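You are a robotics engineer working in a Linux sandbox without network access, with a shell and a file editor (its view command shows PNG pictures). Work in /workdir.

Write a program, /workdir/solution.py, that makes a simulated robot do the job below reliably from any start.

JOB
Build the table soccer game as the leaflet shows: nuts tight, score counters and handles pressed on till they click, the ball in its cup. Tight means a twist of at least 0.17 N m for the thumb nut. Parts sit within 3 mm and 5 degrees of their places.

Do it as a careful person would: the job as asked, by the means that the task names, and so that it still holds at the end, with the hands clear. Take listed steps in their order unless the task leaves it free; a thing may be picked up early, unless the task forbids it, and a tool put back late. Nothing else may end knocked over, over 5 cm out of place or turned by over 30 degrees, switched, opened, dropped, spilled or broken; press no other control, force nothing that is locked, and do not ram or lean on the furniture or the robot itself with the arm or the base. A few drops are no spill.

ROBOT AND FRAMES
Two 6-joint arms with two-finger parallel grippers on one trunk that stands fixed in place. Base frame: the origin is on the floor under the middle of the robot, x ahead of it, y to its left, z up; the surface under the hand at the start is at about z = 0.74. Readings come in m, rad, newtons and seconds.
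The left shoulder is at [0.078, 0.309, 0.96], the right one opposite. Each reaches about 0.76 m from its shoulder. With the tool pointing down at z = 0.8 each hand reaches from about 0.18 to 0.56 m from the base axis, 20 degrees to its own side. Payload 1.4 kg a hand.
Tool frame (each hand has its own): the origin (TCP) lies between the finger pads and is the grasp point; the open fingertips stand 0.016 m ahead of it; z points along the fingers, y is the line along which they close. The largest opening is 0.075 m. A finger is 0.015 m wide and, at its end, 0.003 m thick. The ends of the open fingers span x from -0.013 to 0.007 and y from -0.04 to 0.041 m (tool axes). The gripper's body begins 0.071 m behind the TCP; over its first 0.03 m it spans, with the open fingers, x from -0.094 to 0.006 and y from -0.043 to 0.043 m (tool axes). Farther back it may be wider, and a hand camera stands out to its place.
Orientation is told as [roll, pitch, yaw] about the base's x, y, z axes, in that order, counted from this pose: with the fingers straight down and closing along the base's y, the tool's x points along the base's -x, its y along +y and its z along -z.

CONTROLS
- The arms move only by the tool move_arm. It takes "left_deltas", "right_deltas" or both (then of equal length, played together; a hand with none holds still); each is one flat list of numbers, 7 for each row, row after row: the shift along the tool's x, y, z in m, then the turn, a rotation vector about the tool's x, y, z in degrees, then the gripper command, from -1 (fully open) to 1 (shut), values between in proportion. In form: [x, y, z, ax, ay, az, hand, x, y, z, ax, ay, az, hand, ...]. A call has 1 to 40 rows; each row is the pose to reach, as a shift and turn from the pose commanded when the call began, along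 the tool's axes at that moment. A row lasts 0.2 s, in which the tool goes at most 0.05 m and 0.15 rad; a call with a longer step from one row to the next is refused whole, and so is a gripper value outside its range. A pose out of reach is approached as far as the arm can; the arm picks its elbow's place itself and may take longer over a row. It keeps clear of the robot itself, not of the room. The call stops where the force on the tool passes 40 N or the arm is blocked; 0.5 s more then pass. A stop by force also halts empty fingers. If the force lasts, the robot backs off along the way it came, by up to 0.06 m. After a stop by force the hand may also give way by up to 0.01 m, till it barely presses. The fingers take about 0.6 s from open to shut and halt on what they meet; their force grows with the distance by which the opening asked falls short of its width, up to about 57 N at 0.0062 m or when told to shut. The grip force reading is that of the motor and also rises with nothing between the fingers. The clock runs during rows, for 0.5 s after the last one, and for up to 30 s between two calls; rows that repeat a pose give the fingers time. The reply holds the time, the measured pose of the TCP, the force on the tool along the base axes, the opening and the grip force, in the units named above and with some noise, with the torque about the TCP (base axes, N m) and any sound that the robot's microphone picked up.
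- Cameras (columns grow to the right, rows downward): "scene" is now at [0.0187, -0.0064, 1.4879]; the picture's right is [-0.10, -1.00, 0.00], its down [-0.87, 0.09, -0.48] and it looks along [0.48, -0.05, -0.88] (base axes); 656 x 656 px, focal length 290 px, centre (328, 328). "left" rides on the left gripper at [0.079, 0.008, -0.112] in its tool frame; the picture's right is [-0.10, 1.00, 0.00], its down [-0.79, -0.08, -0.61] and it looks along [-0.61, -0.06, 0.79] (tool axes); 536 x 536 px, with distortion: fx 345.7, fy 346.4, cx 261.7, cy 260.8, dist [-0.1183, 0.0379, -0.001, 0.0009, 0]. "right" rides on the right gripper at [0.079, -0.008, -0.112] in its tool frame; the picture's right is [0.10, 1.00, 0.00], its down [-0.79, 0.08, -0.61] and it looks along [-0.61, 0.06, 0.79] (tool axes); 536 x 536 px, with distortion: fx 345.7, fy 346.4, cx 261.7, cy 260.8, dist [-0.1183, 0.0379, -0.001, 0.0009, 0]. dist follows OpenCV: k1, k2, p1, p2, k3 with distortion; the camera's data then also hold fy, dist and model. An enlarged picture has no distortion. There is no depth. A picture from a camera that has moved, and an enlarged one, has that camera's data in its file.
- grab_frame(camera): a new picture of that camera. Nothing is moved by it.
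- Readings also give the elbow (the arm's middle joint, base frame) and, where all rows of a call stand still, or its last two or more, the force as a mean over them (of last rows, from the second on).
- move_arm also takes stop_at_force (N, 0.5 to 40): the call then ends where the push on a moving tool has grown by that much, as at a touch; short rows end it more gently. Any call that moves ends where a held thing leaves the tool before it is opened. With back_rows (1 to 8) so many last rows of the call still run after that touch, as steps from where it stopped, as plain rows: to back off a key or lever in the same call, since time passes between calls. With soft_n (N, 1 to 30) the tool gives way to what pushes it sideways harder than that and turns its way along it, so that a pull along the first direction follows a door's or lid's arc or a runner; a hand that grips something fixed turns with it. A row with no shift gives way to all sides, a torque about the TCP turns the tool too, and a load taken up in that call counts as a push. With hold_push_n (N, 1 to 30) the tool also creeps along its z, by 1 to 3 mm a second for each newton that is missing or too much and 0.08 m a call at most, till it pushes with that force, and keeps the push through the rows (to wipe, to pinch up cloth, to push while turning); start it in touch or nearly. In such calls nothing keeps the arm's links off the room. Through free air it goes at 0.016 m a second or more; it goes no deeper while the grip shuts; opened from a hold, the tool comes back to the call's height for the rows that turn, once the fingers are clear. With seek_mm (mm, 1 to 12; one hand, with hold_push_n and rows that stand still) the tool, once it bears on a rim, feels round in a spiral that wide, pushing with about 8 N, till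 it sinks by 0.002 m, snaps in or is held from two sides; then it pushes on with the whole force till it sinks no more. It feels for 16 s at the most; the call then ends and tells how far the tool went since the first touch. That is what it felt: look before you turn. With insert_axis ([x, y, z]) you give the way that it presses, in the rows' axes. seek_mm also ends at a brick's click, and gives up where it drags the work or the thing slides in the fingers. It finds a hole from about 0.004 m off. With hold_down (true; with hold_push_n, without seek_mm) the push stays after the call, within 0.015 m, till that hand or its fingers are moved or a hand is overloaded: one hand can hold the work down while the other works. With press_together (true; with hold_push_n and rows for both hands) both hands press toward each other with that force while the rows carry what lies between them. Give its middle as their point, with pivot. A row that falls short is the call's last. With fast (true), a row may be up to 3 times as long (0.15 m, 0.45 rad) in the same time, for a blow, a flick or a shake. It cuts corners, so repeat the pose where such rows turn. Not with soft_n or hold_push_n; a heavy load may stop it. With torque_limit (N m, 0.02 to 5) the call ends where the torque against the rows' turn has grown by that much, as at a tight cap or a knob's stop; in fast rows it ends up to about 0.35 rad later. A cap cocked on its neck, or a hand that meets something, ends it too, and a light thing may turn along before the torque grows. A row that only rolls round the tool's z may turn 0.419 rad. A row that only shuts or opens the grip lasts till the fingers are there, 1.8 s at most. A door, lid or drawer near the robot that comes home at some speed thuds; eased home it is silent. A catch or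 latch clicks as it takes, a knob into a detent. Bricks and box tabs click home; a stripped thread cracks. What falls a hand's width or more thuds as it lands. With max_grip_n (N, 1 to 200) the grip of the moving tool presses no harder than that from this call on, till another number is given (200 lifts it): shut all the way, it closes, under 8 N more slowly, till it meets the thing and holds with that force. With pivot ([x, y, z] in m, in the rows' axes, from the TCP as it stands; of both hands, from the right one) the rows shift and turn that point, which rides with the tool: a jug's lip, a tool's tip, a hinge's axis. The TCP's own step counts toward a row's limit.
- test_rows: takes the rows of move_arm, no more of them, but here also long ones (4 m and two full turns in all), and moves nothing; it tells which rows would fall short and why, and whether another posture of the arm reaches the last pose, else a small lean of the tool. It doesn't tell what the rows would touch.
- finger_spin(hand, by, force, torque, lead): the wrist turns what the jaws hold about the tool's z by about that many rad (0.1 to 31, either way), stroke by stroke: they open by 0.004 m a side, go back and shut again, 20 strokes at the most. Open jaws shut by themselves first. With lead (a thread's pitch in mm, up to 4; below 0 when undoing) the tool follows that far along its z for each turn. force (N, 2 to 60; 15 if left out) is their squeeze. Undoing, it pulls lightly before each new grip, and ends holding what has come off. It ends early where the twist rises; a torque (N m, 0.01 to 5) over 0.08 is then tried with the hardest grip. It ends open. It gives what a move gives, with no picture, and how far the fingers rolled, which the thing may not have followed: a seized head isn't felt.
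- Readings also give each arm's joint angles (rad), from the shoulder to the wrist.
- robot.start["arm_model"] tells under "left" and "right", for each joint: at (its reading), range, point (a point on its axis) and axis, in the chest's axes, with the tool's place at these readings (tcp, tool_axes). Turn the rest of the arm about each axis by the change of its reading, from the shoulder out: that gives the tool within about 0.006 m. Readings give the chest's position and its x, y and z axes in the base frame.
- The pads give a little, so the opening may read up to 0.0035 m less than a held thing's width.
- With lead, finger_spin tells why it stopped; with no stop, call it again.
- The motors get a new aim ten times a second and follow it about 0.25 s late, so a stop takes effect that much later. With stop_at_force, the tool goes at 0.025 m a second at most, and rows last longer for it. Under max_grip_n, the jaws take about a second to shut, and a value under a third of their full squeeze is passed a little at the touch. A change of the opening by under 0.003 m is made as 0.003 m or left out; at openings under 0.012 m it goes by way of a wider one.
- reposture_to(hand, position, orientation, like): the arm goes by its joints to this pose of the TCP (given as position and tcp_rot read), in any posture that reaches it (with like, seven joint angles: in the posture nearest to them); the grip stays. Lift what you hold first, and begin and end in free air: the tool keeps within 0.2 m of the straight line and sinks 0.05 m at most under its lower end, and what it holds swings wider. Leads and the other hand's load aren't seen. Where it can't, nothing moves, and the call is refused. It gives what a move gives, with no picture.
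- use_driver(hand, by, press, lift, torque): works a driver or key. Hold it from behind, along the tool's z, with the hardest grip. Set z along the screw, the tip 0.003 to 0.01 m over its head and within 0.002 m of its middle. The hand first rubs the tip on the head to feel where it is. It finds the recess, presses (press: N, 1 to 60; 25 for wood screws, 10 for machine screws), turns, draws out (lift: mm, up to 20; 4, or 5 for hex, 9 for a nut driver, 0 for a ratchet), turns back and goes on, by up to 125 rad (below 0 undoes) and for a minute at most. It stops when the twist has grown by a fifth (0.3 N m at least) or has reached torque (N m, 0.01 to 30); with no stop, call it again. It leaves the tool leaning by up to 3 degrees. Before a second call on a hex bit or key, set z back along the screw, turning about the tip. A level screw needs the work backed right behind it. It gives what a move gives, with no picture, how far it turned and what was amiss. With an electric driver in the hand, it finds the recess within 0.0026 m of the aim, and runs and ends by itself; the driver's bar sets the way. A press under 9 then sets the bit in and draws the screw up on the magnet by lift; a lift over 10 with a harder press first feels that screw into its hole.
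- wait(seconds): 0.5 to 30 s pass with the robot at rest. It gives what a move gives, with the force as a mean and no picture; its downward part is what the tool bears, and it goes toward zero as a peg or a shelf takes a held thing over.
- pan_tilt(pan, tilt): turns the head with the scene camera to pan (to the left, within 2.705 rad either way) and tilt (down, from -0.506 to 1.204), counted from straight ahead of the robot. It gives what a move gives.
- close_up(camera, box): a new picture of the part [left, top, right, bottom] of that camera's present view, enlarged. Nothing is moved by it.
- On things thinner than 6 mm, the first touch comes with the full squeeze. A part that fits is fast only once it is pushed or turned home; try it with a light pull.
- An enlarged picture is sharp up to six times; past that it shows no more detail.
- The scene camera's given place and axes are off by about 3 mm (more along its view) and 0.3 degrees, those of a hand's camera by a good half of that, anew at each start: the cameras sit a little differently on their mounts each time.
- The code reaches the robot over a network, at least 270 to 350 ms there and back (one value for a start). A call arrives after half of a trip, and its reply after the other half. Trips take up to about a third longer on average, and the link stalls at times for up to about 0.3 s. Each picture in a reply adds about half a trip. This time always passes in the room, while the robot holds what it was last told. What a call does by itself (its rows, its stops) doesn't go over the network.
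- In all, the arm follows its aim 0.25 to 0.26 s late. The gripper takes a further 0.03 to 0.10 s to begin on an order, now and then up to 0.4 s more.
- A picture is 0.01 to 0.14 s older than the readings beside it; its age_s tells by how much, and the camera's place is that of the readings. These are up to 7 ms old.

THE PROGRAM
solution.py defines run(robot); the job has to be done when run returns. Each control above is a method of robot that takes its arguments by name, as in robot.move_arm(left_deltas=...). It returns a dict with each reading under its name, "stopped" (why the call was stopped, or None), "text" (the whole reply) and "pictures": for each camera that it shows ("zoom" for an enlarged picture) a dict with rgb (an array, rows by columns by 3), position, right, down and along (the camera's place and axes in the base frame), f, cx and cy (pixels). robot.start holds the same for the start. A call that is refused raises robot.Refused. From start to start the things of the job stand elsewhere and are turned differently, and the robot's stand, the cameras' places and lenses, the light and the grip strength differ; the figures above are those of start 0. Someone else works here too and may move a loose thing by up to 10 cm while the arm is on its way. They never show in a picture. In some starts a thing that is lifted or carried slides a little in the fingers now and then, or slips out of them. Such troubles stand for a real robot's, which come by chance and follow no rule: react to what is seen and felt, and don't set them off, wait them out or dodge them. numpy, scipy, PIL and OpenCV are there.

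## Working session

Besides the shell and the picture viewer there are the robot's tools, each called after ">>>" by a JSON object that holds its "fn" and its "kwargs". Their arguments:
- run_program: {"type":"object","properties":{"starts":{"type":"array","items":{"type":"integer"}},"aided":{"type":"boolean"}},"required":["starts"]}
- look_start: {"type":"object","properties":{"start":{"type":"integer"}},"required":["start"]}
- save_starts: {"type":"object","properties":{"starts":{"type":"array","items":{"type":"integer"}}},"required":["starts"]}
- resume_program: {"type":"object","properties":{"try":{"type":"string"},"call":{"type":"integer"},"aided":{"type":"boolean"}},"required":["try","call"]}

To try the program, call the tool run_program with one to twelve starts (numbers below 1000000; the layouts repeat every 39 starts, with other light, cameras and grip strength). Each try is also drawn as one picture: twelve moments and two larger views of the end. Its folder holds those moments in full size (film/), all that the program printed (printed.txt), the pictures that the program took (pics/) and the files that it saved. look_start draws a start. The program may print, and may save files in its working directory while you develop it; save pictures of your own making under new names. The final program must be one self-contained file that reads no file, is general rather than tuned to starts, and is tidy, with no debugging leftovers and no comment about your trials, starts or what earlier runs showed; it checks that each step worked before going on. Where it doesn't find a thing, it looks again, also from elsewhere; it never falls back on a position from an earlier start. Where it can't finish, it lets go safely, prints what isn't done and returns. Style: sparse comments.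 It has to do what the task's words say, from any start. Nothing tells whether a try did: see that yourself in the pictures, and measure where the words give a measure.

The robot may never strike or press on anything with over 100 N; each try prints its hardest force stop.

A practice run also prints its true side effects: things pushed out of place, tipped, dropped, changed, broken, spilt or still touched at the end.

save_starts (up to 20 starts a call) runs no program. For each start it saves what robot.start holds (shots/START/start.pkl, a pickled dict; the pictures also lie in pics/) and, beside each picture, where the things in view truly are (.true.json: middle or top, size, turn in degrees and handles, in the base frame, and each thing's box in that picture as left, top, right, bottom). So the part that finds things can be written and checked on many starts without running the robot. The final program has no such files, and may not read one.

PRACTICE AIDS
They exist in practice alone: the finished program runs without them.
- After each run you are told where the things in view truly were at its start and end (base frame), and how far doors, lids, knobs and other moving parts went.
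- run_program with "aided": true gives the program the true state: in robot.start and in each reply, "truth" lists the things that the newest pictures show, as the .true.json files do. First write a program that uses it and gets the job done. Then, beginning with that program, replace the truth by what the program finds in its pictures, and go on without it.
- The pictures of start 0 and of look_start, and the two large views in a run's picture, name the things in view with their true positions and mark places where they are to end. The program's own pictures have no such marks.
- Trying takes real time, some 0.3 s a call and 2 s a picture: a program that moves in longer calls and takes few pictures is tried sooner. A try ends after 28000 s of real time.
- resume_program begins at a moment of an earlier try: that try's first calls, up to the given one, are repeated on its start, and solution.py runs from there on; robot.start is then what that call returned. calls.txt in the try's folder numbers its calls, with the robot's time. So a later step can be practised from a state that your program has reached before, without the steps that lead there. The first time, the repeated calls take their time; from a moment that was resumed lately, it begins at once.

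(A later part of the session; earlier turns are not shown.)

```bash
cd /workdir; cat src/a_base.py src/a_kin.py src/b_solid.py src/c_parts.py src/c_types.py
```

```text
"""Builds the table soccer game with two arms, guided by the hand cameras."""
import contextlib
import functools
import itertools

import cv2
import numpy as np
from scipy.spatial.transform import Rotation

MM = 1e-3
TABLE = 0.74
X, Y, Z = np.eye(3)
DOWN = np.diag([-1.0, 1.0, -1.0])
norm = np.linalg.norm
rad = np.radians


# ---------------------------------------------------------------- frames

def turn(w):
    return cv2.Rodrigues(np.asarray(w, float))[0]


def rotvec(R):
    return Rotation.from_matrix(R).as_rotvec()


def frame(p=(0, 0, 0), R=None):
    T = np.eye(4)
    T[:3, 3] = p
    if R is not None:
        T[:3, :3] = R
    return T


def flat(x, y, yaw, z=TABLE):
    return frame((x, y, z), turn(Z * yaw))


def inv(T):
    return frame(-T[:3, :3].T @ T[:3, 3], T[:3, :3].T)


def put(T, P):
    return np.asarray(P, float) @ T[:3, :3].T + T[:3, 3]


def shifted(T, d):
    return frame(T[:3, 3] + d, T[:3, :3])


def nudge(T, v):
    return T @ frame(v[:3], turn(v[3:]))


def gap(A, B):
    """The shift and turn, in A's axes, that lead from A to B."""
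    D = inv(A) @ B
    return np.r_[D[:3, 3], rotvec(D[:3, :3])]


def yaw_of(T):
    return np.arctan2(T[1, 0], T[0, 0])


def wrap(a):
    return (a + np.pi) % (2 * np.pi) - np.pi


def unit(v):
    return v / np.maximum(norm(v, axis=-1, keepdims=True), 1e-12)


# ---------------------------------------------------------------- arm geometry

BASE = {"left": np.array([0.06, 0.3, 0.96]), "right": np.array([0.06, -0.3, 0.96])}
SHOULDER, UPPER, FORE, BEND, WRIST = 0.02, 0.264, 0.2522, 0.24, 0.0738
HAND = np.array([0.0443, 0.0, 0.1664])
LOW = np.array([-2.5, -1.53, BEND, -1.535, -1.535, -2.059])
HIGH = np.array([2.5, 2.05, 3.05, 1.535, 1.535, 2.059])
# Spheres round one half of the hand: centre and radius in mm, and whether they ride on the finger.
HULL = np.array([(6, 3, 14, 33, 1), (10, 29, -31, 20, 1), (-34, 5, -24, 41, 1), (18, 61, -52, 0, 1), (-89, 23, -60, 36, 1),
                 (-80, 24, -82, 51, 0), (-18, 14, -73, 54, 0), (144, 34, -114, 2, 0), (99, 32, -47, 0, 0), (-22, 0, -183, 74, 0)])


def joints(side, T):
    """Joint angles for tool poses; the elbow's falls below its limit where they are out of reach."""
    R = T[..., :3, :3]
    d = T[..., :3, 3] - R @ HAND - BASE[side]
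    a = np.arctan2(d[..., 1], d[..., 0])
    ca, sa = np.cos(a)[..., None], np.sin(a)[..., None]
    R = R @ DOWN
    m0, m1, m2 = ca * R[..., 0, :] + sa * R[..., 1, :], ca * R[..., 1, :] - sa * R[..., 0, :], R[..., 2, :]
    pitch = np.arctan2(m0[..., 2], m2[..., 2])
    r = np.hypot(d[..., 0], d[..., 1]) - SHOULDER + WRIST * np.sin(pitch)
    z = d[..., 2] + WRIST * np.cos(pitch)
    k = (r * r + z * z - UPPER ** 2 - FORE ** 2) / (2 * UPPER * FORE)
    e = np.arccos(np.clip(k, -1, 1))
    lift = np.arctan2(r, z) - np.arctan2(FORE * np.sin(e), UPPER + FORE * np.cos(e))
    return np.stack([a, lift, e + BEND - np.maximum(k - 1, 0), np.pi + pitch - lift - e - BEND,
                     -np.arcsin(np.clip(m1[..., 2], -1, 1)), np.arctan2(m1[..., 0], m1[..., 1])], -1)


def links(side, q):
    """The joints' axes and places, and the tool's pose."""
    A = turn(Z * q[0])
    out, across = A[:, 0], A[:, 1]
    shoulder = BASE[side] + SHOULDER * out
    elbow = shoulder + UPPER * (np.sin(q[1]) * out + np.cos(q[1]) * Z)
    fore = q[1] + q[2] - BEND
    wrist = elbow + FORE * (np.sin(fore) * out + np.cos(fore) * Z)
    P = A @ turn(Y * (q[1] + q[2] + q[3] - np.pi))
    centre = wrist - WRIST * P[:, 2]
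    R = P @ turn(X * q[4]) @ turn(Z * q[5]) @ DOWN
    axes = np.array([Z, across, across, across, P[:, 0], -R[:, 2]])
    return axes, np.array([BASE[side], shoulder, elbow, wrist, centre, centre]), frame(centre + R @ HAND, R)


def weight_torques(axes, at, T):
    masses = [(1, 1.2, (at[1] + at[2]) / 2), (2, 1.0, (at[2] + at[3]) / 2), (3, 0.8, (at[3] + at[4]) / 2),
              (5, 0.8, put(T, (-0.04, 0, -0.11)))]
    return sum(np.sum(np.cross(p - at, -9.8 * m * Z) * axes, 1) * (np.arange(6) <= i) for i, m, p in masses)


def spacing(side, q, opening):
    """For each posture: how far the hand and its camera stay from the plate and the column that carry the arm."""
    swing, lift, elbow, wrist = q.T[:4, :, None]
    fore, pitch = lift + elbow - BEND, lift + elbow + wrist - np.pi
    R = Rotation.from_euler("YXZ", np.c_[pitch, q[:, 4:]]).as_matrix() @ DOWN
    centres, aside = R @ (HAND + HULL[:, :3] * MM * [1, 0, 1]).T, HULL[:, 1] * MM + np.outer(opening, HULL[:, 4]) / 2
    out, across, up = np.concatenate([centres + s * R[..., 1:2] * aside[:, None] for s in (1, -1)], 2).swapaxes(0, 1)
    out = out + SHOULDER + UPPER * np.sin(lift) + FORE * np.sin(fore) - WRIST * np.sin(pitch)
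    z = up + BASE[side][2] + UPPER * np.cos(lift) + FORE * np.cos(fore) - WRIST * np.cos(pitch)
    x = BASE[side][0] + out * np.cos(swing) - across * np.sin(swing)
    plate = norm(np.maximum([x - 0.13, np.abs(z - 0.824) - 0.031], 0), axis=0)
    column = norm(np.maximum([np.hypot(out, across) - 0.032, z - 1.055], 0), axis=0)
    return (np.minimum(plate, column) - np.tile(HULL[:, 3], 2) * MM).min(1)


# ---------------------------------------------------------------- solid models (dimensions in mm)

def box(x0, x1, y0, y1, z0, z1):
    return np.array([[(x0, y0, z), (x1, y0, z), (x1, y1, z), (x0, y1, z)] for z in (z0, z1)], float)


def lathe(profile, at=(0, 0, 0), axis=2, sides=16):
    """A convex body of revolution from (height, radius) pairs."""
    a = (np.arange(sides) + 0.5) * 2 * np.pi / sides
    rings = np.array([np.c_[r * np.cos(a), r * np.sin(a), np.full(sides, h)] for h, r in profile])
    return np.roll(rings, axis - 2, axis=2) + at


def circle(r, at=(0, 0, 0), axis=2, sides=24):
    ring = lathe([(0, r)], at, axis, sides)[0]
    return list(zip(ring, np.roll(ring, -1, 0)))


def outline(*corners):
    return list(zip(corners[:-1], corners[1:]))


class Body:
    """Convex solids, with sample points on their edges and on marks drawn on them."""

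    def __init__(self, solids, marks=(), stripes=(), step=4.0):
        self.solids = [np.asarray(s, float) * MM for s in solids]
        planes, self.first, edges = [], [], []
        for s in self.solids:
            mid, nxt = s.mean((0, 1)), np.roll(s, -1, 1)
            side = unit(np.cross(nxt[1:] - s[:-1], s[1:] - nxt[:-1]))
            side *= np.sign(np.sum(side * (s[:-1] + nxt[1:] - 2 * mid), -1))[..., None]
            caps = [unit(np.cross(r[1] - r[0], r[2] - r[0])) for r in (s[0], s[-1])]
            caps = [n * np.sign(n @ (r[0] - mid)) for n, r in zip(caps, (s[0], s[-1]))]
            normals = np.r_[side.reshape(-1, 3), caps]
            self.first.append(sum(map(len, planes)))
            planes.append(np.c_[normals, -(s.reshape(-1, 3) @ normals.T).max(0)])
            bands = [np.tile(caps[0], (s.shape[1], 1)), *side, np.tile(caps[1], (s.shape[1], 1))]
            for i, ring in enumerate(s):
                edges += zip(ring, nxt[i], bands[i], bands[i + 1], itertools.repeat(0))
                if i:
                    edges += zip(s[i - 1], ring, bands[i], np.roll(bands[i], 1, 0), itertools.repeat(0))
        self.planes = np.concatenate(planes)
        for kind, lines in ((1, marks), (2, stripes)):
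            edges += [(np.array(a) * MM, np.array(b) * MM, Z, Z, kind) for a, b in lines]
        rows = []
        for a, b, n1, n2, kind in edges:
            n = int(norm(b - a) / (step * MM) + 0.613) or 1
            rows += [np.r_[a + (b - a) * (i + 0.5) / n, unit(b - a), n1, n2, kind, norm(b - a) / n]
                     for i in range(n)]
        rows = np.array(rows)
        p, n1, n2 = rows[:, :3], rows[:, 6:9], rows[:, 9:12]
        covered = self.inside(p + (n1 - n2) * 2e-4) != self.inside(p + (n2 - n1) * 2e-4)
        buried = self.inside(p + (n1 + n2) * 2e-4)
        square = np.abs(np.sum(n1 * n2, 1)) < 0.1
        rows = rows[(rows[:, 12] > 0) | ~(buried | (covered & square))]
        self.p, self.dir, self.n1, self.n2 = (rows[:, i:i + 3] for i in (0, 3, 6, 9))
        self.kind, self.length = rows[:, 12].astype(int), rows[:, 13]
        self.sharp = np.sum(self.n1 * self.n2, 1) < 0.3
        self.corners = np.concatenate([s.reshape(-1, 3) for s in self.solids])
        self.low, self.high = self.corners.min(0), self.corners.max(0)

    def distance(self, P):
        """A lower bound of each point's distance from the body; negative inside."""
        s = P @ self.planes[:, :3].T + self.planes[:, 3]
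        return np.maximum.reduceat(s, self.first, 1).min(1)

    def inside(self, P):
        return self.distance(P) < 0

    def hides(self, P, eye, grow):
        sp = (P @ self.planes[:, :3].T + (self.planes[:, 3] - grow)).astype(np.float32)
        se = (self.planes[:, :3] @ eye + self.planes[:, 3] - grow).astype(np.float32)
        t = sp / (sp - se + 1e-12)
        enter = np.where(sp > 0, np.where(se > 0, 2, t), 0)
        leave = np.where((se > 0) & (sp <= 0), t, 1)
        return (np.maximum.reduceat(enter, self.first, 1) < np.minimum.reduceat(leave, self.first, 1)).any(1)

    def seen(self, eye):
        """The samples that form a visible edge from this eye point, and which of them are outlines."""
        v = eye - self.p
        f1, f2 = np.sum(v * self.n1, 1) > 0, np.sum(v * self.n2, 1) > 0
        i = np.flatnonzero((f1 != f2) | (self.sharp & f1) | (self.kind > 0))
        i = i[~self.hides(self.p[i], eye, -0.15 * MM)]
        return i, (f1 != f2)[i]


@functools.lru_cache(None)
def hand_at(width, camera=True):
    """Fingers, gripper body and camera in the tool's frame, at this opening."""
    solids = [box(-96, 6, -45, 45, -100, -62), box(-78, -10, -34, 34, -240, -100)]
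    solids += [box(-10, 98, -24, 24, -134, -98)] * camera
    for s in (1, -1):
        def ring(z, x0, x1, thick):
            inner, outer = s * width / 2, s * (width / 2 + thick)
            return [(x0, inner, z), (x1, inner, z), (x1, outer, z), (x0, outer, z)]
        solids += [[ring(16, -12, 2, 3), ring(-25, -52, 4, 16)],
                   [ring(-25, -52, 4, 16), ring(-48, -96, 5, 26), ring(-71, -96, 6, 26)]]
    return Body(solids, step=10)


def sphere(r, at, sides=16):
    return lathe([(r * np.sin(a), r * np.cos(a)) for a in np.linspace(-1.35, 1.35, sides // 2)], at, sides=sides)


def slotted_wall(span, slots, bottom, top):
    cuts = [-span] + [x + e * 3.8 for x in slots for e in (-1, 1)] + [span]
    return [box(-span, span, 83, 95, 0, bottom)] + [box(a, b, 83, 95, bottom, top) for a, b in zip(cuts[::2], cuts[1::2])]


def mirrored(solids, *axes):
    for axis in axes:
        solids = solids + [np.asarray(s) * (1 - 2 * np.eye(3)[axis]) for s in solids]
    return solids


FEET = 4
SLOTS = (-100, -34, 34, 100)
CUP = (-163.8, -68)
NETS = [(frame(np.array(at) * MM, np.transpose([Y, up, np.cross(Y, up)])), pitch)
        for at, up, pitch in (((0.4, 0, 20), -X, (5.8, 3.8)), ((15, 0, -0.3), Z, (6.5, 6.6)), ((12, 0, -0.3), -Z, (6.5, 6.6)))]
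MEN = {2: (-28, 28), 3: (-46, 0, 46)}


def case_body():
    z = 10.2
    solids = [box(-150, 150, -83, 83, 0, 10), lathe([(28, 12.8), (35.7, 12.8)], (*CUP, 0))]
    solids += mirrored(slotted_wall(150, SLOTS, 47, 54), 1)
    solids += mirrored([box(150, 172.5, -40, 40, 0, 10), box(172.5, 175.5, -40, 40, 0, 17.5)], 0)
    solids += mirrored([box(138, 150, 31, 83, 0, 54), lathe([(54, 3), (76.5, 3), (78, 2)], (132, 89, 0), sides=12),
                        lathe([(54, 2.3), (62, 1.5)], (144, 42, 0), sides=12)], 0, 1)
    marks = circle(7.9, (*CUP, 35.7))
    stripes = outline((132, 76.7, z), (-132, 76.7, z), (-132, -76.7, z), (132, -76.7, z), (132, 76.7, z))
    stripes += [((0, -76.7, z), (0, 76.7, z))] + circle(24.4, (0, 0, z), sides=48)
    for s in (1, -1):
        stripes += outline((s * 132, 39.5, z), (s * 99.9, 39.5, z), (s * 99.9, -39.5, z), (s * 132, -39.5, z))
        marks += [((s * 138, -83, z), (s * 138, 83, z)), ((-138, s * 83, z), (138, s * 83, z))]
    feet = box(-100, 100, -60, 60, 0, FEET)
    return Body([s + Z * FEET for s in solids] + [feet], marks + Z * FEET, stripes + Z * FEET)


def goal_body():
    solids = [box(12, 15, -27.2, 27.2, 0, 40), box(-15, 12, -27.2, 27.2, 37, 40), box(-15, -12, -27.2, 27.2, 30, 37)]
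    solids += mirrored([box(-15, 15, 27.2, 30, 0, 40), box(-2, 1.2, 30, 36, 0, 40)], 1)
    net = outline(*[(x, y, 40.2) for x, y in ((-9.6, 22.8), (9.6, 22.8), (9.6, -22.8), (-9.6, -22.8), (-9.6, 22.8))])
    return Body([s - [0, 0, 20] for s in solids], np.array(net) - [0, 0, 20], step=3)


def rod_solids(men):
    """The coloured solids and the others; the bare end points along y."""
    painted = [lathe([(-122, 4), (-113, 4)], axis=1, sides=12)]
    plain = [lathe([(-113, 3), (149.5, 3)], axis=1, sides=12)] + mirrored([lathe([(63, 6), (69, 6)], axis=1, sides=12)], 1)
    for y in MEN[men]:
        painted += [box(-4.9, 4.9, y - 7.3, y + 7.3, -11.7, 6.9), sphere(5, (0, y, 13), 10),
                    box(-3.7, 3.7, y - 5.6, y + 5.6, -35.6, -30)]
        plain += [box(-3.8, 3.8, y - 5.5, y + 5.5, -30, -11.7)]
    return painted, plain


def counter_solids():
    painted = [box(-6.9, 6.9, -49.9, 49.9, 0, 9.8)] + mirrored([box(-4.7, 4.7, 31.3, 35.4, 9.8, 24)], 1)
    beads = [lathe([(-3, 4.6), (-1.5, 5.9), (1.5, 5.9), (3, 4.6)], (0, 7.5 * i, 17.5), 1, 10) for i in range(-2, 3)]
    return painted + beads[::2], beads[1::2]


# ---------------------------------------------------------------- kinds of things

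CELL, CORNER, GRID = 0.0025, np.array([0.1, -0.7]), (300, 570)
CELLS = np.stack(np.meshgrid(*map(np.arange, GRID), indexing="ij"), -1) * CELL + CORNER
GROUND = np.dstack([CELLS, np.full(GRID, TABLE)])
HALF = {axis: turn(np.pi * v) for axis, v in zip("xyz", (X, Y, Z))}


TILTS = (-45, -35, -25, -15, -7, 0, 7, 15, 22, 28, 33, 37)


def grasps(point, across, width, bite=4.0, cost=0.0, down=-Z, tilts=TILTS):
    """Tool poses in a body's frame that pinch it at a point, leaning away from the camera by each tilt."""
    found = []
    for y, tilt in itertools.product((across, -across), rad(tilts)):
        R = np.transpose([np.cross(y, down), y, down]) @ turn(Y * tilt)
        tip = np.array([-5 - 7 * np.clip(tilt / 0.5, -1, 1), 0, 16])
        sink = bite - (7 - abs(tip[0] + 5)) * abs(np.sin(tilt))
        found.append((frame((np.array(point) + down * sink - R @ tip) * MM, R), width * MM, cost + 1.5 * (tilt > 0.6)))
    return found


def all_round(width, bite):
    return [g for a in range(0, 180, 15) for g in grasps((0, 0, 0), turn(Z * rad(a))[:, 0], width, bite, tilts=(*TILTS, 40))]


class Kind:
    """A body, its coloured patches, the ways it can lie and be gripped, and the turns that leave it the same."""

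    def __init__(self, name, body, patches, rests=((0, 0, 0),), twins=(), yaws=24, grips=(), squeeze=30, poises=((0, 0, 0),)):
        self.name, self.body, self.yaws, self.squeeze = name, body, yaws, squeeze
        self.patches = [(tint, body.solids if solids is None else [s * MM for s in solids]) for tint, solids in patches]
        self.tint = self.patches[0][0] if patches[0][1] is None else None
        self.paint = body if self.tint else Body(patches[0][1], step=100)
        mixes = [np.random.default_rng(0).dirichlet(np.full(s.size // 3, 6 / s.size), 200 // len(self.patches[0][1]))
                 @ s.reshape(-1, 3) for s in self.patches[0][1]]
        self.dots = np.concatenate(mixes)
        self.twins = [np.eye(4)] + [frame(R=R) for R in twins]
        self.rests, self.poises = ([frame(Z * -(body.corners @ turn(rad(w))[2]).min(), turn(rad(w))) for w in turns]
                                   for turns in (rests, poises))
        self.radius = norm(body.corners, axis=1).max()
        grips = [g for g in grips if hand_at(round(g[1] / MM) + 1).distance(put(inv(g[0]), body.p)).min() > 0]
        self.grasps, self.widths, self.costs = (np.array([g[i] for g in grips]) for i in range(3))

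    def settled(self, T):
        """The nearest pose in which it lies on the table."""
        rest = max((rest @ S for rest in self.rests for S in self.twins), key=lambda rest: rest[2, :3] @ T[2, :3])
        R = T[:3, :3] @ rest[:3, :3].T
        return flat(*T[:2, 3], np.arctan2(R[1, 0] - R[0, 1], R[0, 0] + R[1, 1])) @ rest

    def headings(self, T):
        """The turns about the vertical at which it looks different, when it lies like this."""
        repeats = sum(T[2, :3] @ S[:3, :3] @ T[2, :3] > 0.98 for S in self.twins)
        return np.arange(max(self.yaws // repeats, 1)) * 2 * np.pi / self.yaws

    def spread(self, T, mm, degrees, height=1.5, tilt=0.6):
        """The covariance of a pose from which it may have slid and spun on the table."""
        R = np.kron(np.eye(2), T[:3, :3])
        rolled = loose(0, [0, 3 * tilt * (self in RODS), 0])
        return R.T @ loose([mm, mm, height], [tilt, tilt, degrees * (len(self.headings(T)) > 1)]) @ R + rolled

    @functools.lru_cache(600)
    def stencils(self, rest, yaw):
        """For each colour: its height, and weights that favour it on the body and not beside it."""
        T, half, result = flat(0, 0, yaw, 0) @ self.rests[rest], int(self.radius / CELL) + 5, []
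        for tint, solids in self.patches:
            mask, solids = np.zeros((2 * half + 1,) * 2, np.uint8), [put(T, s.reshape(-1, 3)) for s in solids]
            for s in solids:
                cv2.fillConvexPoly(mask, cv2.convexHull(np.int32((s[:, 1::-1] / CELL + half) * 8)), 1, shift=3)
            band = cv2.dilate(mask, np.ones((7, 7))) - cv2.dilate(mask, np.ones((3, 3)))
            level = 0.75 * np.median([s[:, 2].max() for s in solids]) + 0.25 * min(s[:, 2].min() for s in solids)
            result.append((tint, round(level / 0.005) * 0.005, np.float32(mask / mask.sum() - 0.8 * band / band.sum()) / len(self.patches)))
        return result


def rod_kind(team, men):
    painted, plain = rod_solids(men)
    grips = [g for y in MEN[men] for g in grasps((0, y, 0), X, 10, 4, abs(y - 10) / 100)]
    grips += [g for y in np.convolve(MEN[men], [0.5, 0.5], "valid") for down in (X, -X) for g in grasps((0, y, 0), Z, 6, 3.5, 0.5, down)]
    return Kind(f"{team.__name__} {'attack' if men == 3 else 'defense'} rod", Body(painted + plain),
                [(team, painted)], [(0, 86, 0), (0, -86, 0), (0, 0, 0)], yaws=120, grips=grips)


def counter_kind(team):
    painted, plain = counter_solids()
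    grips = grasps((0, 0, 6), X, 13.8, 3.5)
    grips += [g for y in (-33, 0, 33) for g in grasps((0, y, 11.8), Z, 23.7, 4, abs(y) / 100, X)]
    for T, width, cost in grasps((0, 0, 0), Y, 70.8, 0, 1.5, X, (-45, -38, -30, 30, 38, 45)):
        tips = put(T, np.array([(-12, 0, 16), (2, 0, 16)]) * MM)
        if T[2, 2] < 0:
            grips.append((shifted(T, [5.3 * MM - tips[:, 0].max(), 0, 11.8 * MM - tips[:, 2].min()]), width, cost))
    body = Body(painted + plain, [e for y in (42, -42) for z in (-0.1, 9.9) for e in circle(3.1, (0, y, z))], step=3)
    return Kind(f"{team.__name__} score counter", body, [(team, painted)], [(0, 90, 0), (0, 0, 0)], [HALF["z"]], 48, grips, 50,
                [(0, lean, 0) for lean in (0, 90, 12, 20, 27)])


def goal_kind():
    """Besides the grip that sets it in, it has some on its side walls, clear of the flanges, that can right it."""
    grips = grasps((0, 0, 12), X, 30, 6)
    for side, lean in itertools.product((1, -1), rad(range(0, 181, 15))):
        for T, width, cost in grasps((0, 0, 0), Y, 60, 0, 1.5, -turn(Y * lean * side)[:, 2], [0]):
            tips = put(T, np.array([(-12, 0, 16), (2, 0, 16)]) * MM)
            grips.append((shifted(T, [side * (3.5 * MM - (side * tips[:, 0]).min()), 0, 0.003 * np.cos(lean) - tips[:, 2].mean()]), width, cost))
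    rests = [(0, 0, 0), (0, 90, 0), (0, -90, 0), (180, 0, 0)]
    return Kind("goal", goal_body(), [(white, None)], rests, grips=grips, squeeze=20, poises=rests[:1] + rests[:3])


def rack_kinds():
    walls = mirrored(slotted_wall(90, RACKED, 42, 49), 1) + mirrored([box(31, 40, -83, 83, 0, 7)], 0)
    rods = [[[s + [x, 0, 45] for s in group] for group in rod_solids(men)] for x, men in zip(RACKED, (3, 2, 2, 3))]
    full = Body(walls + [s for rod in rods for group in rod for s in group], step=5)
    patches = [(blue, rods[0][0] + rods[1][0]), (red, rods[2][0] + rods[3][0])]
    return Kind("rack", Body(walls), patches), Kind("rack", full, patches, yaws=60)


RACKED = (-67.5, -22.5, 22.5, 67.5)
SPUN = [turn(Z * rad(a)) for a in range(15, 360, 15)]
RACK, FULL_RACK = rack_kinds()
PITCH = [box(-98, 98, -42, 42, 14.1, 14.4)] + mirrored([box(-138, 138, 42, 83, 14.1, 14.4)], 1)
CASE = Kind("case", case_body(), [(green, PITCH), (red, [box(-132, -100, -39, 39, 13, 14)]),
                                  (blue, [box(100, 132, -39, 39, 13, 14)])], yaws=60, squeeze=57,
            grips=[g for x, y, z in itertools.product((-67, 0, 67), (-89, 89), (34, 52))
                   for g in grasps((x, y, z), Y, 15, 8, abs(x) / 200 + (z - 34) / 30, tilts=TILTS[2:-3])])
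GOAL = goal_kind()
RODS = [rod_kind(blue, 3), rod_kind(blue, 2), rod_kind(red, 2), rod_kind(red, 3)]
RAIL = Kind("side rail", Body([box(-150, 150, -9, 9, -6, 6)],
                              [e for x in (132, -132) for z in (6.05, -6.05) for e in circle(3.7, (x, 0, z))]),
            [(brown, None)], [(0, 0, 0), (90, 0, 0)], HALF.values(), yaws=90, squeeze=57,
            grips=[(G, width, (x / 130) ** 2 + 1.5 * (x * G[0, 0] < 40))
                   for x in (-100, -68, -34, 0, 34, 68, 100) for G, width, _ in grasps((x, 0, 0), Y, 18, 4)])
NUT = Kind("thumb nut", Body([lathe([(-6, 11.6), (-5, 12.3), (4.5, 12.3), (6, 11)], sides=24)],
                             circle(3.35, (0, 0, 6.05)) + circle(3.35, (0, 0, -6.05)), step=2),
           [(dark, None)], [(0, 0, 0), (0, 90, 0)], SPUN, poises=[(0, lean, 0) for lean in (0, 0, 0, 0, 22, 90)],
           grips=all_round(24.6, 3.5) + grasps((0, 0, 0), Y, 24.6, 3.5, 3, X, (-50, -45, -38, -32, 32, 38)))
RING = Kind("ring", Body([lathe([(-5, 16.5), (5, 16.5)], sides=24)], circle(8, (0, 0, 5.05)), step=2), [(dark, None)], yaws=1)
HANDLE = Kind("handle", Body([lathe([(-31, 8.6), (-27.7, 10.84), (27.7, 10.84), (31, 8.6)], axis=1, sides=8)],
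                             circle(3.1, (0, -31.05, 0), 1), step=2),
              [(dark, None)], squeeze=57, grips=grasps((0, 0, 0), X, 20, 7) + grasps((0, 0, 0), Y, 62, 7, 0.6))
COUNTERS = [counter_kind(red), counter_kind(blue)]
BALL = Kind("ball", Body([sphere(11.1, (0, 0, 0), 24)], step=2), [(orange, None)], twins=SPUN, yaws=1,
            grips=all_round(22, 4.5), squeeze=15)
LOOSE = {GOAL: 2, RAIL: 2, HANDLE: 4, NUT: 4, RING: 1, BALL: 1, COUNTERS[0]: 1, COUNTERS[1]: 1}
```

```bash
cd /workdir; cat src/g_find.py src/h_scene.py
```

```text
# ---------------------------------------------------------------- finding things by colour

class Chart:
    """The table from above: what some views agree on, apart from what known things cover in them.

    A base is a known thing that is searched like the table.
    """

    def __init__(self, views, known=(), base=None):
        self.views, self.known, self.base = views, known, base
        covers = [other for other in known if base is None or other[0] is not base.body]
        self.free = [view.open & ~view.shadow(covers) for view in views]
        self.layers = {}

    def layer(self, tint=None, level=0.0):
        """How much of each cell has this colour at this height; with no colour, how much is bare."""
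        if (tint, level) not in self.layers:
            total, seen = np.zeros((2, *GRID), np.float32)
            for view, free in zip(self.views, self.free):
                weight = view.sharpness(GROUND[::5, ::5] + [2 * CELL, 2 * CELL, 0])
                weight = cv2.resize(np.float32(weight), GRID[::-1])
                total += weight * view.from_above((tint(view.image) if tint else view.bare) * free, level)
                seen += weight * view.from_above(free, level)
            self.layers[tint, level] = total / (seen + 0.02)
        return self.layers[tint, level]

    def spot(self, kind, rests=None, least=0.4, count=6, floor=0.0):
        """Rough poses, the best first, at which a kind's colours show if it lies so high above the table."""
        found = []
        for rest in range(len(kind.rests)) if rests is None else rests:
            plans = [self.layer(tint, level + floor) for tint, level, _ in kind.stencils(rest, 0.0)]
            at = np.argwhere(sum(plans) > 0.5)
            if len(at) < 12:
                continue
            low, high = np.maximum(at.min(0) - 20, 0), at.max(0) + 20
            plans = [plan[low[0]:high[0], low[1]:high[1]] for plan in plans]
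            yaws = kind.headings(kind.rests[rest])
            scores = np.array([sum(cv2.filter2D(plan, -1, stencil, borderType=cv2.BORDER_CONSTANT)
                                   for plan, (*_, stencil) in zip(plans, kind.stencils(rest, yaw))) for yaw in yaws])
            best = scores.max(0)
            for i, j in np.argwhere((best > least) & (best == cv2.dilate(best, np.ones((13, 13))))):
                pose = flat(*CELLS[low[0] + i, low[1] + j], yaws[scores[:, i, j].argmax()], TABLE + floor) @ kind.rests[rest]
                found.append((best[i, j], pose))
        return sorted(found, key=lambda f: -f[0])[:count]

    def clearest(self, kind, T, count=3):
        P = put(T, kind.body.p[::7])
        worth = []
        for view, free in zip(self.views, self.free):
            u, v = np.int32(np.clip(view.pixels(P), -1, view.size)).T + 1
            worth.append(np.mean(np.pad(free, 1)[v, u] * view.sharpness(P)))
        return [i for i in np.argsort(worth)[::-1][:count] if worth[i] > 0.15 * max(worth)]

    def examine(self, kind, T, perched):
        """The fitted pose, and from 0 to 1 how well edges and colour bear it out."""
        chosen = self.clearest(kind, T)
        spread = kind.spread(T, 4, 6, 7, 6) if perched else kind.spread(T, 4, 6)
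        found = fit([self.views[i] for i in chosen], kind.body, T, spread, self.known, kind.tint, 0.4 * (kind is GOAL))
        if kind is GOAL:
            return found, max((self.views[i].likeness(kind, found.pose, self.known)[0] for i in chosen), default=0)
        both = either = 1e-6
        for i in chosen:
            view = self.views[i]
            near = view.shadow([(kind.body, found.pose, 5 * MM)]) & self.free[i]
            own, tinted = view.shadow([(kind.paint, found.pose, 0)])[near], kind.patches[0][0](view.image[near])
            both, either = both + own @ tinted, either + np.maximum(own, tinted).sum()
        return found, both / either


def find_landmark(view, kind, others=()):
    """The case or the full rack, in a picture whose camera may be some degrees off."""
    best = Fit(None)
    for _, T in Chart([view]).spot(kind, least=0.2, count=3):
        sight = T[:3, :3].T @ (T[:3, 3] - view.pose[:3, 3])
        spread = loose(4, 3.5)
        spread[:3, :3] += np.outer(sight, sight) * 0.04 ** 2
        found = fit([view], kind.body, T, spread, others, rounds=2)
        found = fit([view], kind.body, found.pose, spread / 2, others)
        best = max(best, found, key=lambda f: f.score * (f.count > 100))
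        if best.score > 0.65:
            break
    return best


# ---------------------------------------------------------------- the scene

CRUISE = 0.11
PATIENCE = 7500
PARK = {"left": frame((0.28, 0.42, 0.97), DOWN), "right": frame((0.28, -0.42, 0.97), DOWN)}
REACH = np.minimum(*(norm(CELLS - base[:2], axis=2) for base in BASE.values()))
CRAMPED = CELLS[..., 0] < 0.2
BLOCK = Body([box(-150, 150, -95, 95, -1, 58)], step=100)


def cells(P):
    return tuple(np.moveaxis(np.clip(np.rint((P[..., :2] - CORNER) / CELL).astype(int), 0, np.array(GRID) - 1), -1, 0))


def footprint(bodies):
    mask = np.zeros(GRID, np.uint8)
    for body, T, *_ in bodies:
        cv2.fillConvexPoly(mask, cv2.convexHull(np.int32((put(T, body.corners)[:, 1::-1] - CORNER[::-1]) / CELL + 0.5)), 1)
    return mask > 0


def distance_from(mask):
    return cv2.distanceTransform(np.uint8(~mask), cv2.DIST_L2, 5) * CELL


class Thing:
    """A body whose pose is kept relative to what carries it: a hand, another thing or nothing."""

    def __init__(self, kind, pose, base=None):
        self.kind, self.body = kind, kind.body
        self.move(pose, base)
        self.gripped = self.rested = self.score = None
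        self.faced, self.fast, self.stuck, self.doubts = kind not in (GOAL, HANDLE), False, False, 0

    def move(self, pose, base=None):
        self.base, self.local = base, pose if base is None else inv(base.pose) @ pose

    @property
    def pose(self):
        return self.local if self.base is None else self.base.pose @ self.local

    @property
    def perched(self):
        """Whether it rests on something other than the table."""
        return self.base is not None or norm(put(self.pose - self.kind.settled(self.pose), self.body.corners), axis=1).max() > 0.007

    def buried(self):
        """Whether its pose cannot be true, as it would lie within the table or what carries it."""
        sunk = put(self.pose, self.body.corners)[:, 2].min() < TABLE - 0.01
        return sunk or self.base is not None and self.base.body.distance(put(self.local, self.body.p)).min() < -0.004

    def box(self, margin=0.0):
        return put(self.pose, list(itertools.product(*zip(self.body.low - margin, self.body.high + margin))))


class Room:
    """What a hand or a part could run into, and the hand poses at which something went amiss."""

    def __init__(self, things, heights, misses):
        self.things, self.heights, self.misses = [(t.body, inv(t.pose), t.box(0.02)) for t in things], heights, misses
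        self.points = np.concatenate([put(t.pose, t.body.p) for t in things])

    def missed(self, W):
        return sum(1 for M in self.misses if norm(W[:3, 3] - M[:3, 3]) < 0.025 and norm(W[:3, :3] - M[:3, :3]) < 0.4)

    def around(self, body, T):
        """The clearance of a body, up to 0.02 m, from all but the table."""
        P = put(T, np.r_[body.p, body.corners])
        tall = self.heights[cells(P)]
        least = np.min(P[:, 2] - TABLE - tall, initial=0.02, where=tall > 0)
        for other, back, bounds in self.things:
            near = P[np.all((P > bounds.min(0)) & (P < bounds.max(0)), 1)]
            if len(near):
                least = min(least, other.distance(put(back, near)).min())
        near = put(inv(T), self.points[self.points[:, 2] > P[:, 2].min() - 0.01])
        near = near[np.all((near > body.low - 0.02) & (near < body.high + 0.02), 1)]
        return min(least, body.distance(near).min()) if len(near) else least

    def over(self, body, T):
        """The clearance of a body that is lifted from here."""
        return min(self.around(body, shifted(T, Z * rise)) for rise in (0.02, 0.04, 0.06))


class Scene:
    """What is known of the table, and the ways to move over it and learn more."""

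    def __init__(self, robot):
        self.arms = self.left, self.right = Arm(robot, "left"), Arm(robot, "right")
        self.calibration = Calibration(self.arms)
        self.things, self.album, self.misses, self.ghosts = [], [], [], []
        self.table = CELLS[..., 0] > 0.15
        self.heights = np.float32((CELLS[..., 0] > 0.7) | (CELLS[..., 1] > 0.52)) * 0.22

    def other(self, arm):
        return self.right if arm is self.left else self.left

    def overdue(self):
        return max(arm.reply["time"] for arm in self.arms) > PATIENCE

    def bodies(self, *but):
        return [(thing.body, thing.pose, 2 * MM) for thing in self.things if thing not in but]

    def room(self, *but):
        return Room([thing for thing in self.things if thing not in but], self.heights, self.misses)

    def look(self, arm, points=None):
        picture = arm.snap(points)
        screens = [(hand_at(round(arm.width / MM), False), arm.pose, 2 * MM), *self.other(arm).bulk()]
        view = View(picture, arm.pose @ arm.eye, screens, self.bodies(), self.table, arm.shade)
        view.arm, view.q, arm.shade = arm, arm.q, view.shade
        return view

    def headroom(self, T, points, skyline=None):
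        """How far these points of the tool stay above a skyline, or above the cruising height and all that is tall."""
        P = put(T, points)
        least = np.maximum(CRUISE, self.heights[cells(P)] + 0.02) if skyline is None else skyline[cells(P)]
        return (P[:, 2] - TABLE - least).min()

    def skyline(self, load):
        """The heights at which a load is carried: clear of all things, yet low, so that a slip does little harm."""
        slopes = [thing.box()[:, 2].max() - TABLE - np.maximum(distance_from(footprint([(thing.body, thing.pose)])) - 0.02, 0)
                  for thing in self.things if thing is not load]
        return np.max([self.heights + 0.008, *slopes], 0) + 0.022

    def load(self, arm):
        """What a hand should be holding, if anything."""
        return next((thing for thing in self.things if thing.base is arm), None)

    def travel(self, arm, T, rest=2, alone=True):
        """Up, across and down to a pose; if alone, with the other arm out of the way."""
        def raised(T):
            for _ in range(2):
                T = arm.lifted(T, max(extra - self.headroom(T, points, skyline), 0))
            return T

        if alone:
            self.park(self.other(arm))
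        load, points, skyline, pace = self.load(arm), np.r_[arm.hand.corners, arm.hand.p[::3]], None, 1.0
        if load:
            sagging = [put(frame(R=turn(Y * angle)) @ load.local, load.body.p[::3]) for angle in (-0.18, 0.18)]
            points, skyline = np.concatenate([points, *sagging]), self.skyline(load)
            pace = 0.35 if load.kind is BALL else 0.75
        for extra in (0, 0.04):
            if not arm.exact:
                arm.glide(raised(arm.pose))
                arm.anchor()
            A, A2, B2 = arm.pose, raised(arm.pose), raised(T)
            poses = np.array([raised(arm.pose_at(q)) for q in np.linspace(*map(arm.reading_for, (A2, B2)), 18)])
            heights = poses[:, 2, 3]
            dips = np.minimum(np.maximum.accumulate(heights), np.maximum.accumulate(heights[::-1])[::-1]) - heights
            path = arm.paced([arm.reading_for(arm.lifted(*lift)) for lift in zip(poses, dips)], pace)
            if norm(gap(A, A2)) > 0.003:
                path = arm.paced(arm.shaft(A, A2), pace) + path
            if norm(gap(T, B2)) > 0.003:
                path += arm.paced(arm.shaft(T, B2)[::-1], pace)
            if arm.follow(path, rest=rest):
                return
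            if load and not arm.holding():
                raise Trouble(f"the {load.kind.name} was dropped")
        raise Trouble("a move was cut short")

    def visit(self, arm, T):
        """Takes an empty hand toward a viewpoint, and looks from where it has got to."""
        arm.opening = OPEN
        with contextlib.suppress(Trouble):
            self.travel(arm, T)
        return self.look(arm)

    def park(self, arm):
        if norm(gap(arm.pose, PARK[arm.side])[:3]) > 0.05:
            self.travel(arm, PARK[arm.side], 0, False)

    def nearest(self, point):
        """The arms with empty hands, the handiest for a point first."""
        free = [arm for arm in self.arms if self.load(arm) is None]
        return sorted(free, key=lambda arm: norm(BASE[arm.side] - point) + 0.2 * norm(arm.pose[:3, 3] - point))

    def overlook(self, point, distance, count=1, arms=None, slants=(0, 15, 30, 45, 55)):
        """Takes an empty hand to look at a point, from so many sides."""
        views = []
        for farther, arm in itertools.product((1, 1.4, 2), arms or self.nearest(point)):
            for T in arm.viewpoints(point, distance * farther, slants):
                apart = all(norm((T @ arm.eye - view.pose)[:3, 3]) > 0.4 * distance for view in views)
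                if len(views) < count and apart and self.headroom(T, hand_at(75).corners) > -0.015:
                    views.append(self.visit(arm, T))
            if views:
                return views
        raise Trouble("a place cannot be looked at")

    # ------------------------------------------------------------ the first survey

    def discover(self, arm, kind, places):
        """Looks for a landmark from here, and then over each of these places."""
        for place in [None, *places]:
            view = self.overlook(np.array([*place, TABLE]), 0.36, 1, [arm], (15, 30))[0] if place else self.look(arm)
            self.album.append(view)
            found = find_landmark(view, kind)
            if found.score > 0.6 and found.count > 250:
                thing = Thing(kind, found.pose)
                thing.mark = self.calibration.landmark(found.pose)
                self.things.append(thing)
                self.sighted(view, found, thing)
                return thing
        raise Trouble(f"the {kind.name} was not found")

    def sighted(self, view, found, landmark):
        self.calibration.add(view, found, landmark.mark)
        for thing in self.things:
            thing.move(self.calibration.pose(thing.mark))
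        for view in self.album:
            view.pose = view.arm.pose_at(view.q) @ view.arm.eye

    def calibrate(self, arm, count):
        """Looks at the landmarks from the postures that tell most about the arm's errors."""
        calibration, done = self.calibration, []
        for _ in range(count):
            offers = []
            for thing, (distance, x) in itertools.product(self.things, ((0.25, -0.08), (0.3, 0.04), (0.38, 0), (0.45, 0))):
                for T in arm.viewpoints(thing.pose[:3, 3] + [x, 0, 0.03], distance, (0, 20, 40, 55), range(-180, 180, 30)):
                    q = arm.reading_for(T)
                    if self.headroom(T, arm.hand.corners) > 0.03 and all(np.abs(q - p).max() > 0.35 for p in done):
                        A, noise = calibration.linear(arm, q, thing.pose, thing.mark)
                        news = np.linalg.solve(noise + loose(0.3, 0.1), A @ calibration.spread @ A.T)
                        offers.append((np.linalg.slogdet(np.eye(6) + news)[1] - 0.6 * np.abs(q - arm.q).max(), T, thing))
            if not offers:
                return
            _, T, thing = max(offers, key=lambda offer: offer[0])
            done.append(arm.reading_for(T))
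            view = self.visit(arm, T)
            self.album.append(view)
            found = fit([view], thing.body, thing.pose, calibration.doubt(view, thing.pose, thing.mark))
            if found.score < 0.62:
                found = max(found, find_landmark(view, thing.kind), key=lambda f: f.score)
            if found.score > 0.6 and found.count > 150:
                self.sighted(view, found, thing)

    def sweep(self, arm, wanted, most, before=(), distance=0.31):
        """Yields views that between them cover the wanted cells, as far as this arm can see them."""
        def covered(eye):
            q = put(inv(eye), P)
            far, (x, y) = norm(q, axis=1), q[:, :2].T / np.abs(q[:, 2])
            shown = (q[:, 2] > 0) & (np.abs(x) < 0.7) & (y > -0.72) & (y < -0.08) & (far < 0.47) & (eye[2, 3] - TABLE > 0.62 * far)
            q = put(back, P[shown])
            shown[shown] = BLOCK.inside(q) | ~BLOCK.hides(q, put(back, eye[:3, 3]), 0)
            return shown

        P, back = GROUND[::8, ::8][wanted[::8, ::8]], inv(self.case.pose)
        enough = min(12, 0.15 * len(P))
        for view in before:
            P = P[~covered(view.pose)]
        targets = np.unique(np.round(P / 0.1), axis=0) * [0.1, 0.1, 0] + Z * TABLE
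        T = np.array([T for p in targets for T in arm.viewpoints(p, distance, (5, 25, 40), range(-180, 180, 45))
                      if self.headroom(T, arm.hand.corners) > 0.01])
        covers = np.array([covered(t @ arm.eye) for t in T])
        for _ in range(most if len(T) else 0):
            best = np.argmax(covers.sum(1) / (1.5 + np.abs(joints(arm.side, T) - arm.q).max(1)))
            if covers[best].sum() <= enough:
                return
            covers = covers[:, ~covers[best]]
            yield self.visit(arm, T[best])

    def survey(self):
        wanted = self.table & (REACH < 0.76) & (np.abs(CELLS[..., 1]) < 0.62)
        self.park(self.left)
        self.case = self.discover(self.right, CASE, [(0.45, -0.15), (0.45, -0.35), (0.45, 0)])
        self.calibrate(self.right, 7)
        self.album += self.sweep(self.right, wanted & (CELLS[..., 1] < 0), 8, self.album)
        self.park(self.right)
        rack = self.discover(self.left, FULL_RACK, [(0.42, 0.42), (0.58, 0.42), (0.45, 0.2)])
        self.calibrate(self.left, 9)
        self.album += self.sweep(self.left, wanted, 8, self.album)
        self.rack = Thing(RACK, rack.pose)
        self.things = [self.case, self.rack]
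        self.things += [Thing(kind, rack.pose @ frame(np.array([x, 0, 45]) * MM), self.rack) for kind, x in zip(RODS, RACKED)]
        chart = Chart(self.album, self.bodies())
        self.map_table(chart)
        self.collect(chart)
        self.map_heights(chart)

    def map_table(self, chart):
        """Finds the table's near right corner: the right angle that takes in the most bare wood and the least else."""
        gain = np.where(footprint(self.bodies()), 0, chart.layer() - 0.4)[:240, :420]
        best = -np.inf
        for yaw in rad(np.arange(-10, 10, 0.25)):
            turned = np.int32((CELLS @ turn(Z * yaw)[:2, :2] - CORNER) / CELL + 100.5)
            sums = np.zeros(np.add(GRID, 200))
            np.add.at(sums, tuple(turned[:240, :420].reshape(-1, 2).T), gain.ravel())
            sums = sums[::-1, ::-1].cumsum(0).cumsum(1)[::-1, ::-1]
            if sums.max() > best:
                best, self.table = sums.max(), np.all(turned >= np.unravel_index(sums.argmax(), sums.shape), 2)

    def map_heights(self, chart):
        """Carves the space over unexplained cells wherever a view looked through it at the bare table."""
        x, y = np.moveaxis(CELLS, -1, 0)
        margins = (x > 0.64) & (y > -0.45) | (x > 0.28) & (y > self.rack.pose[1, 3])
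        solid = margins & (chart.layer() < 0.4) & (distance_from(footprint(self.bodies())) > 0.03)
        through = [cv2.erode(np.uint8(view.bare & free), np.ones((5, 5))) for view, free in zip(chart.views, chart.free)]
        heights = np.zeros(GRID, np.float32)
        for level in np.arange(0.02, 0.25, 0.02):
            for view, mask in zip(chart.views, through):
                if view.pose[2, 3] > TABLE + level + 0.03:
                    ahead = (GROUND + Z * level - view.pose[:3, 3]) @ view.pose[:3, 2] > 0.03
                    solid &= ~(ahead & (view.from_above(mask, level) > 0.9))
            heights[cv2.morphologyEx(np.uint8(solid), cv2.MORPH_OPEN, np.ones((5, 5))) > 0] = level + 0.02
        self.heights = cv2.dilate(heights, np.ones((7, 7)))

    def candidates(self, chart, kind, count, barred, rests=None, floors=(0.0,)):
        """Things of a kind that a chart may show, each with its worth from 0 to 1."""
        offers, base, props = [], chart.base, footprint(chart.known * (rests is None))
        allowed = (distance_from(footprint([(base.body, base.pose)]) if base else self.table) < 0.01) & ~barred
        for floor in floors:
            spots = [spot for spot in chart.spot(kind, rests, 0.15 if kind is GOAL else 0.4, 200, floor) if allowed[cells(spot[1][:3, 3])]]
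            spots = spots[:count * (1 + (kind is GOAL))]
            if kind is GOAL and rests is None:
                spots += [(likeness, frame(T[:3, 3], HALF["z"] @ T[:3, :3])) for likeness, T in spots if abs(T[2, 0]) > 0.7]
            for likeness, T in spots:
                propped = floor > 0.02 if base else (props & footprint([(kind.body, T)])).any()
                if base or propped or not floor:
                    found, overlap = chart.examine(kind, T, propped)
                    thing = Thing(kind, found.pose, base)
                    if not (base or propped and thing.perched):
                        thing.move(kind.settled(found.pose))
                    if found.score > (0.45 if base else 0.3) and overlap > 0.43 and not thing.buried():
                        offers.append(((0.6 if kind is GOAL else likeness) * found.score * overlap, thing))
        return offers

    def collect(self, chart):
        """Adds the loose things that the first survey shows."""
        offers = [offer for kind, count in LOOSE.items() for offer in self.candidates(chart, kind, count + 14, REACH > 0.78, [0])]
        added = []
        for worth, thing in sorted(offers, key=lambda offer: -offer[0]):
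            own = footprint([(thing.body, thing.pose)])
            shared = (own & footprint([(t.body, t.pose) for t in added])).sum() / own.sum()
            if worth > 0.12 and shared < 0.25 and sum(t.kind is thing.kind for t in added) < LOOSE[thing.kind]:
                added.append(thing)
                log("found", thing.kind.name, thing.pose[:2, 3] * 1000, round(np.degrees(yaw_of(thing.pose))), round(worth, 2))
        self.things += added
```

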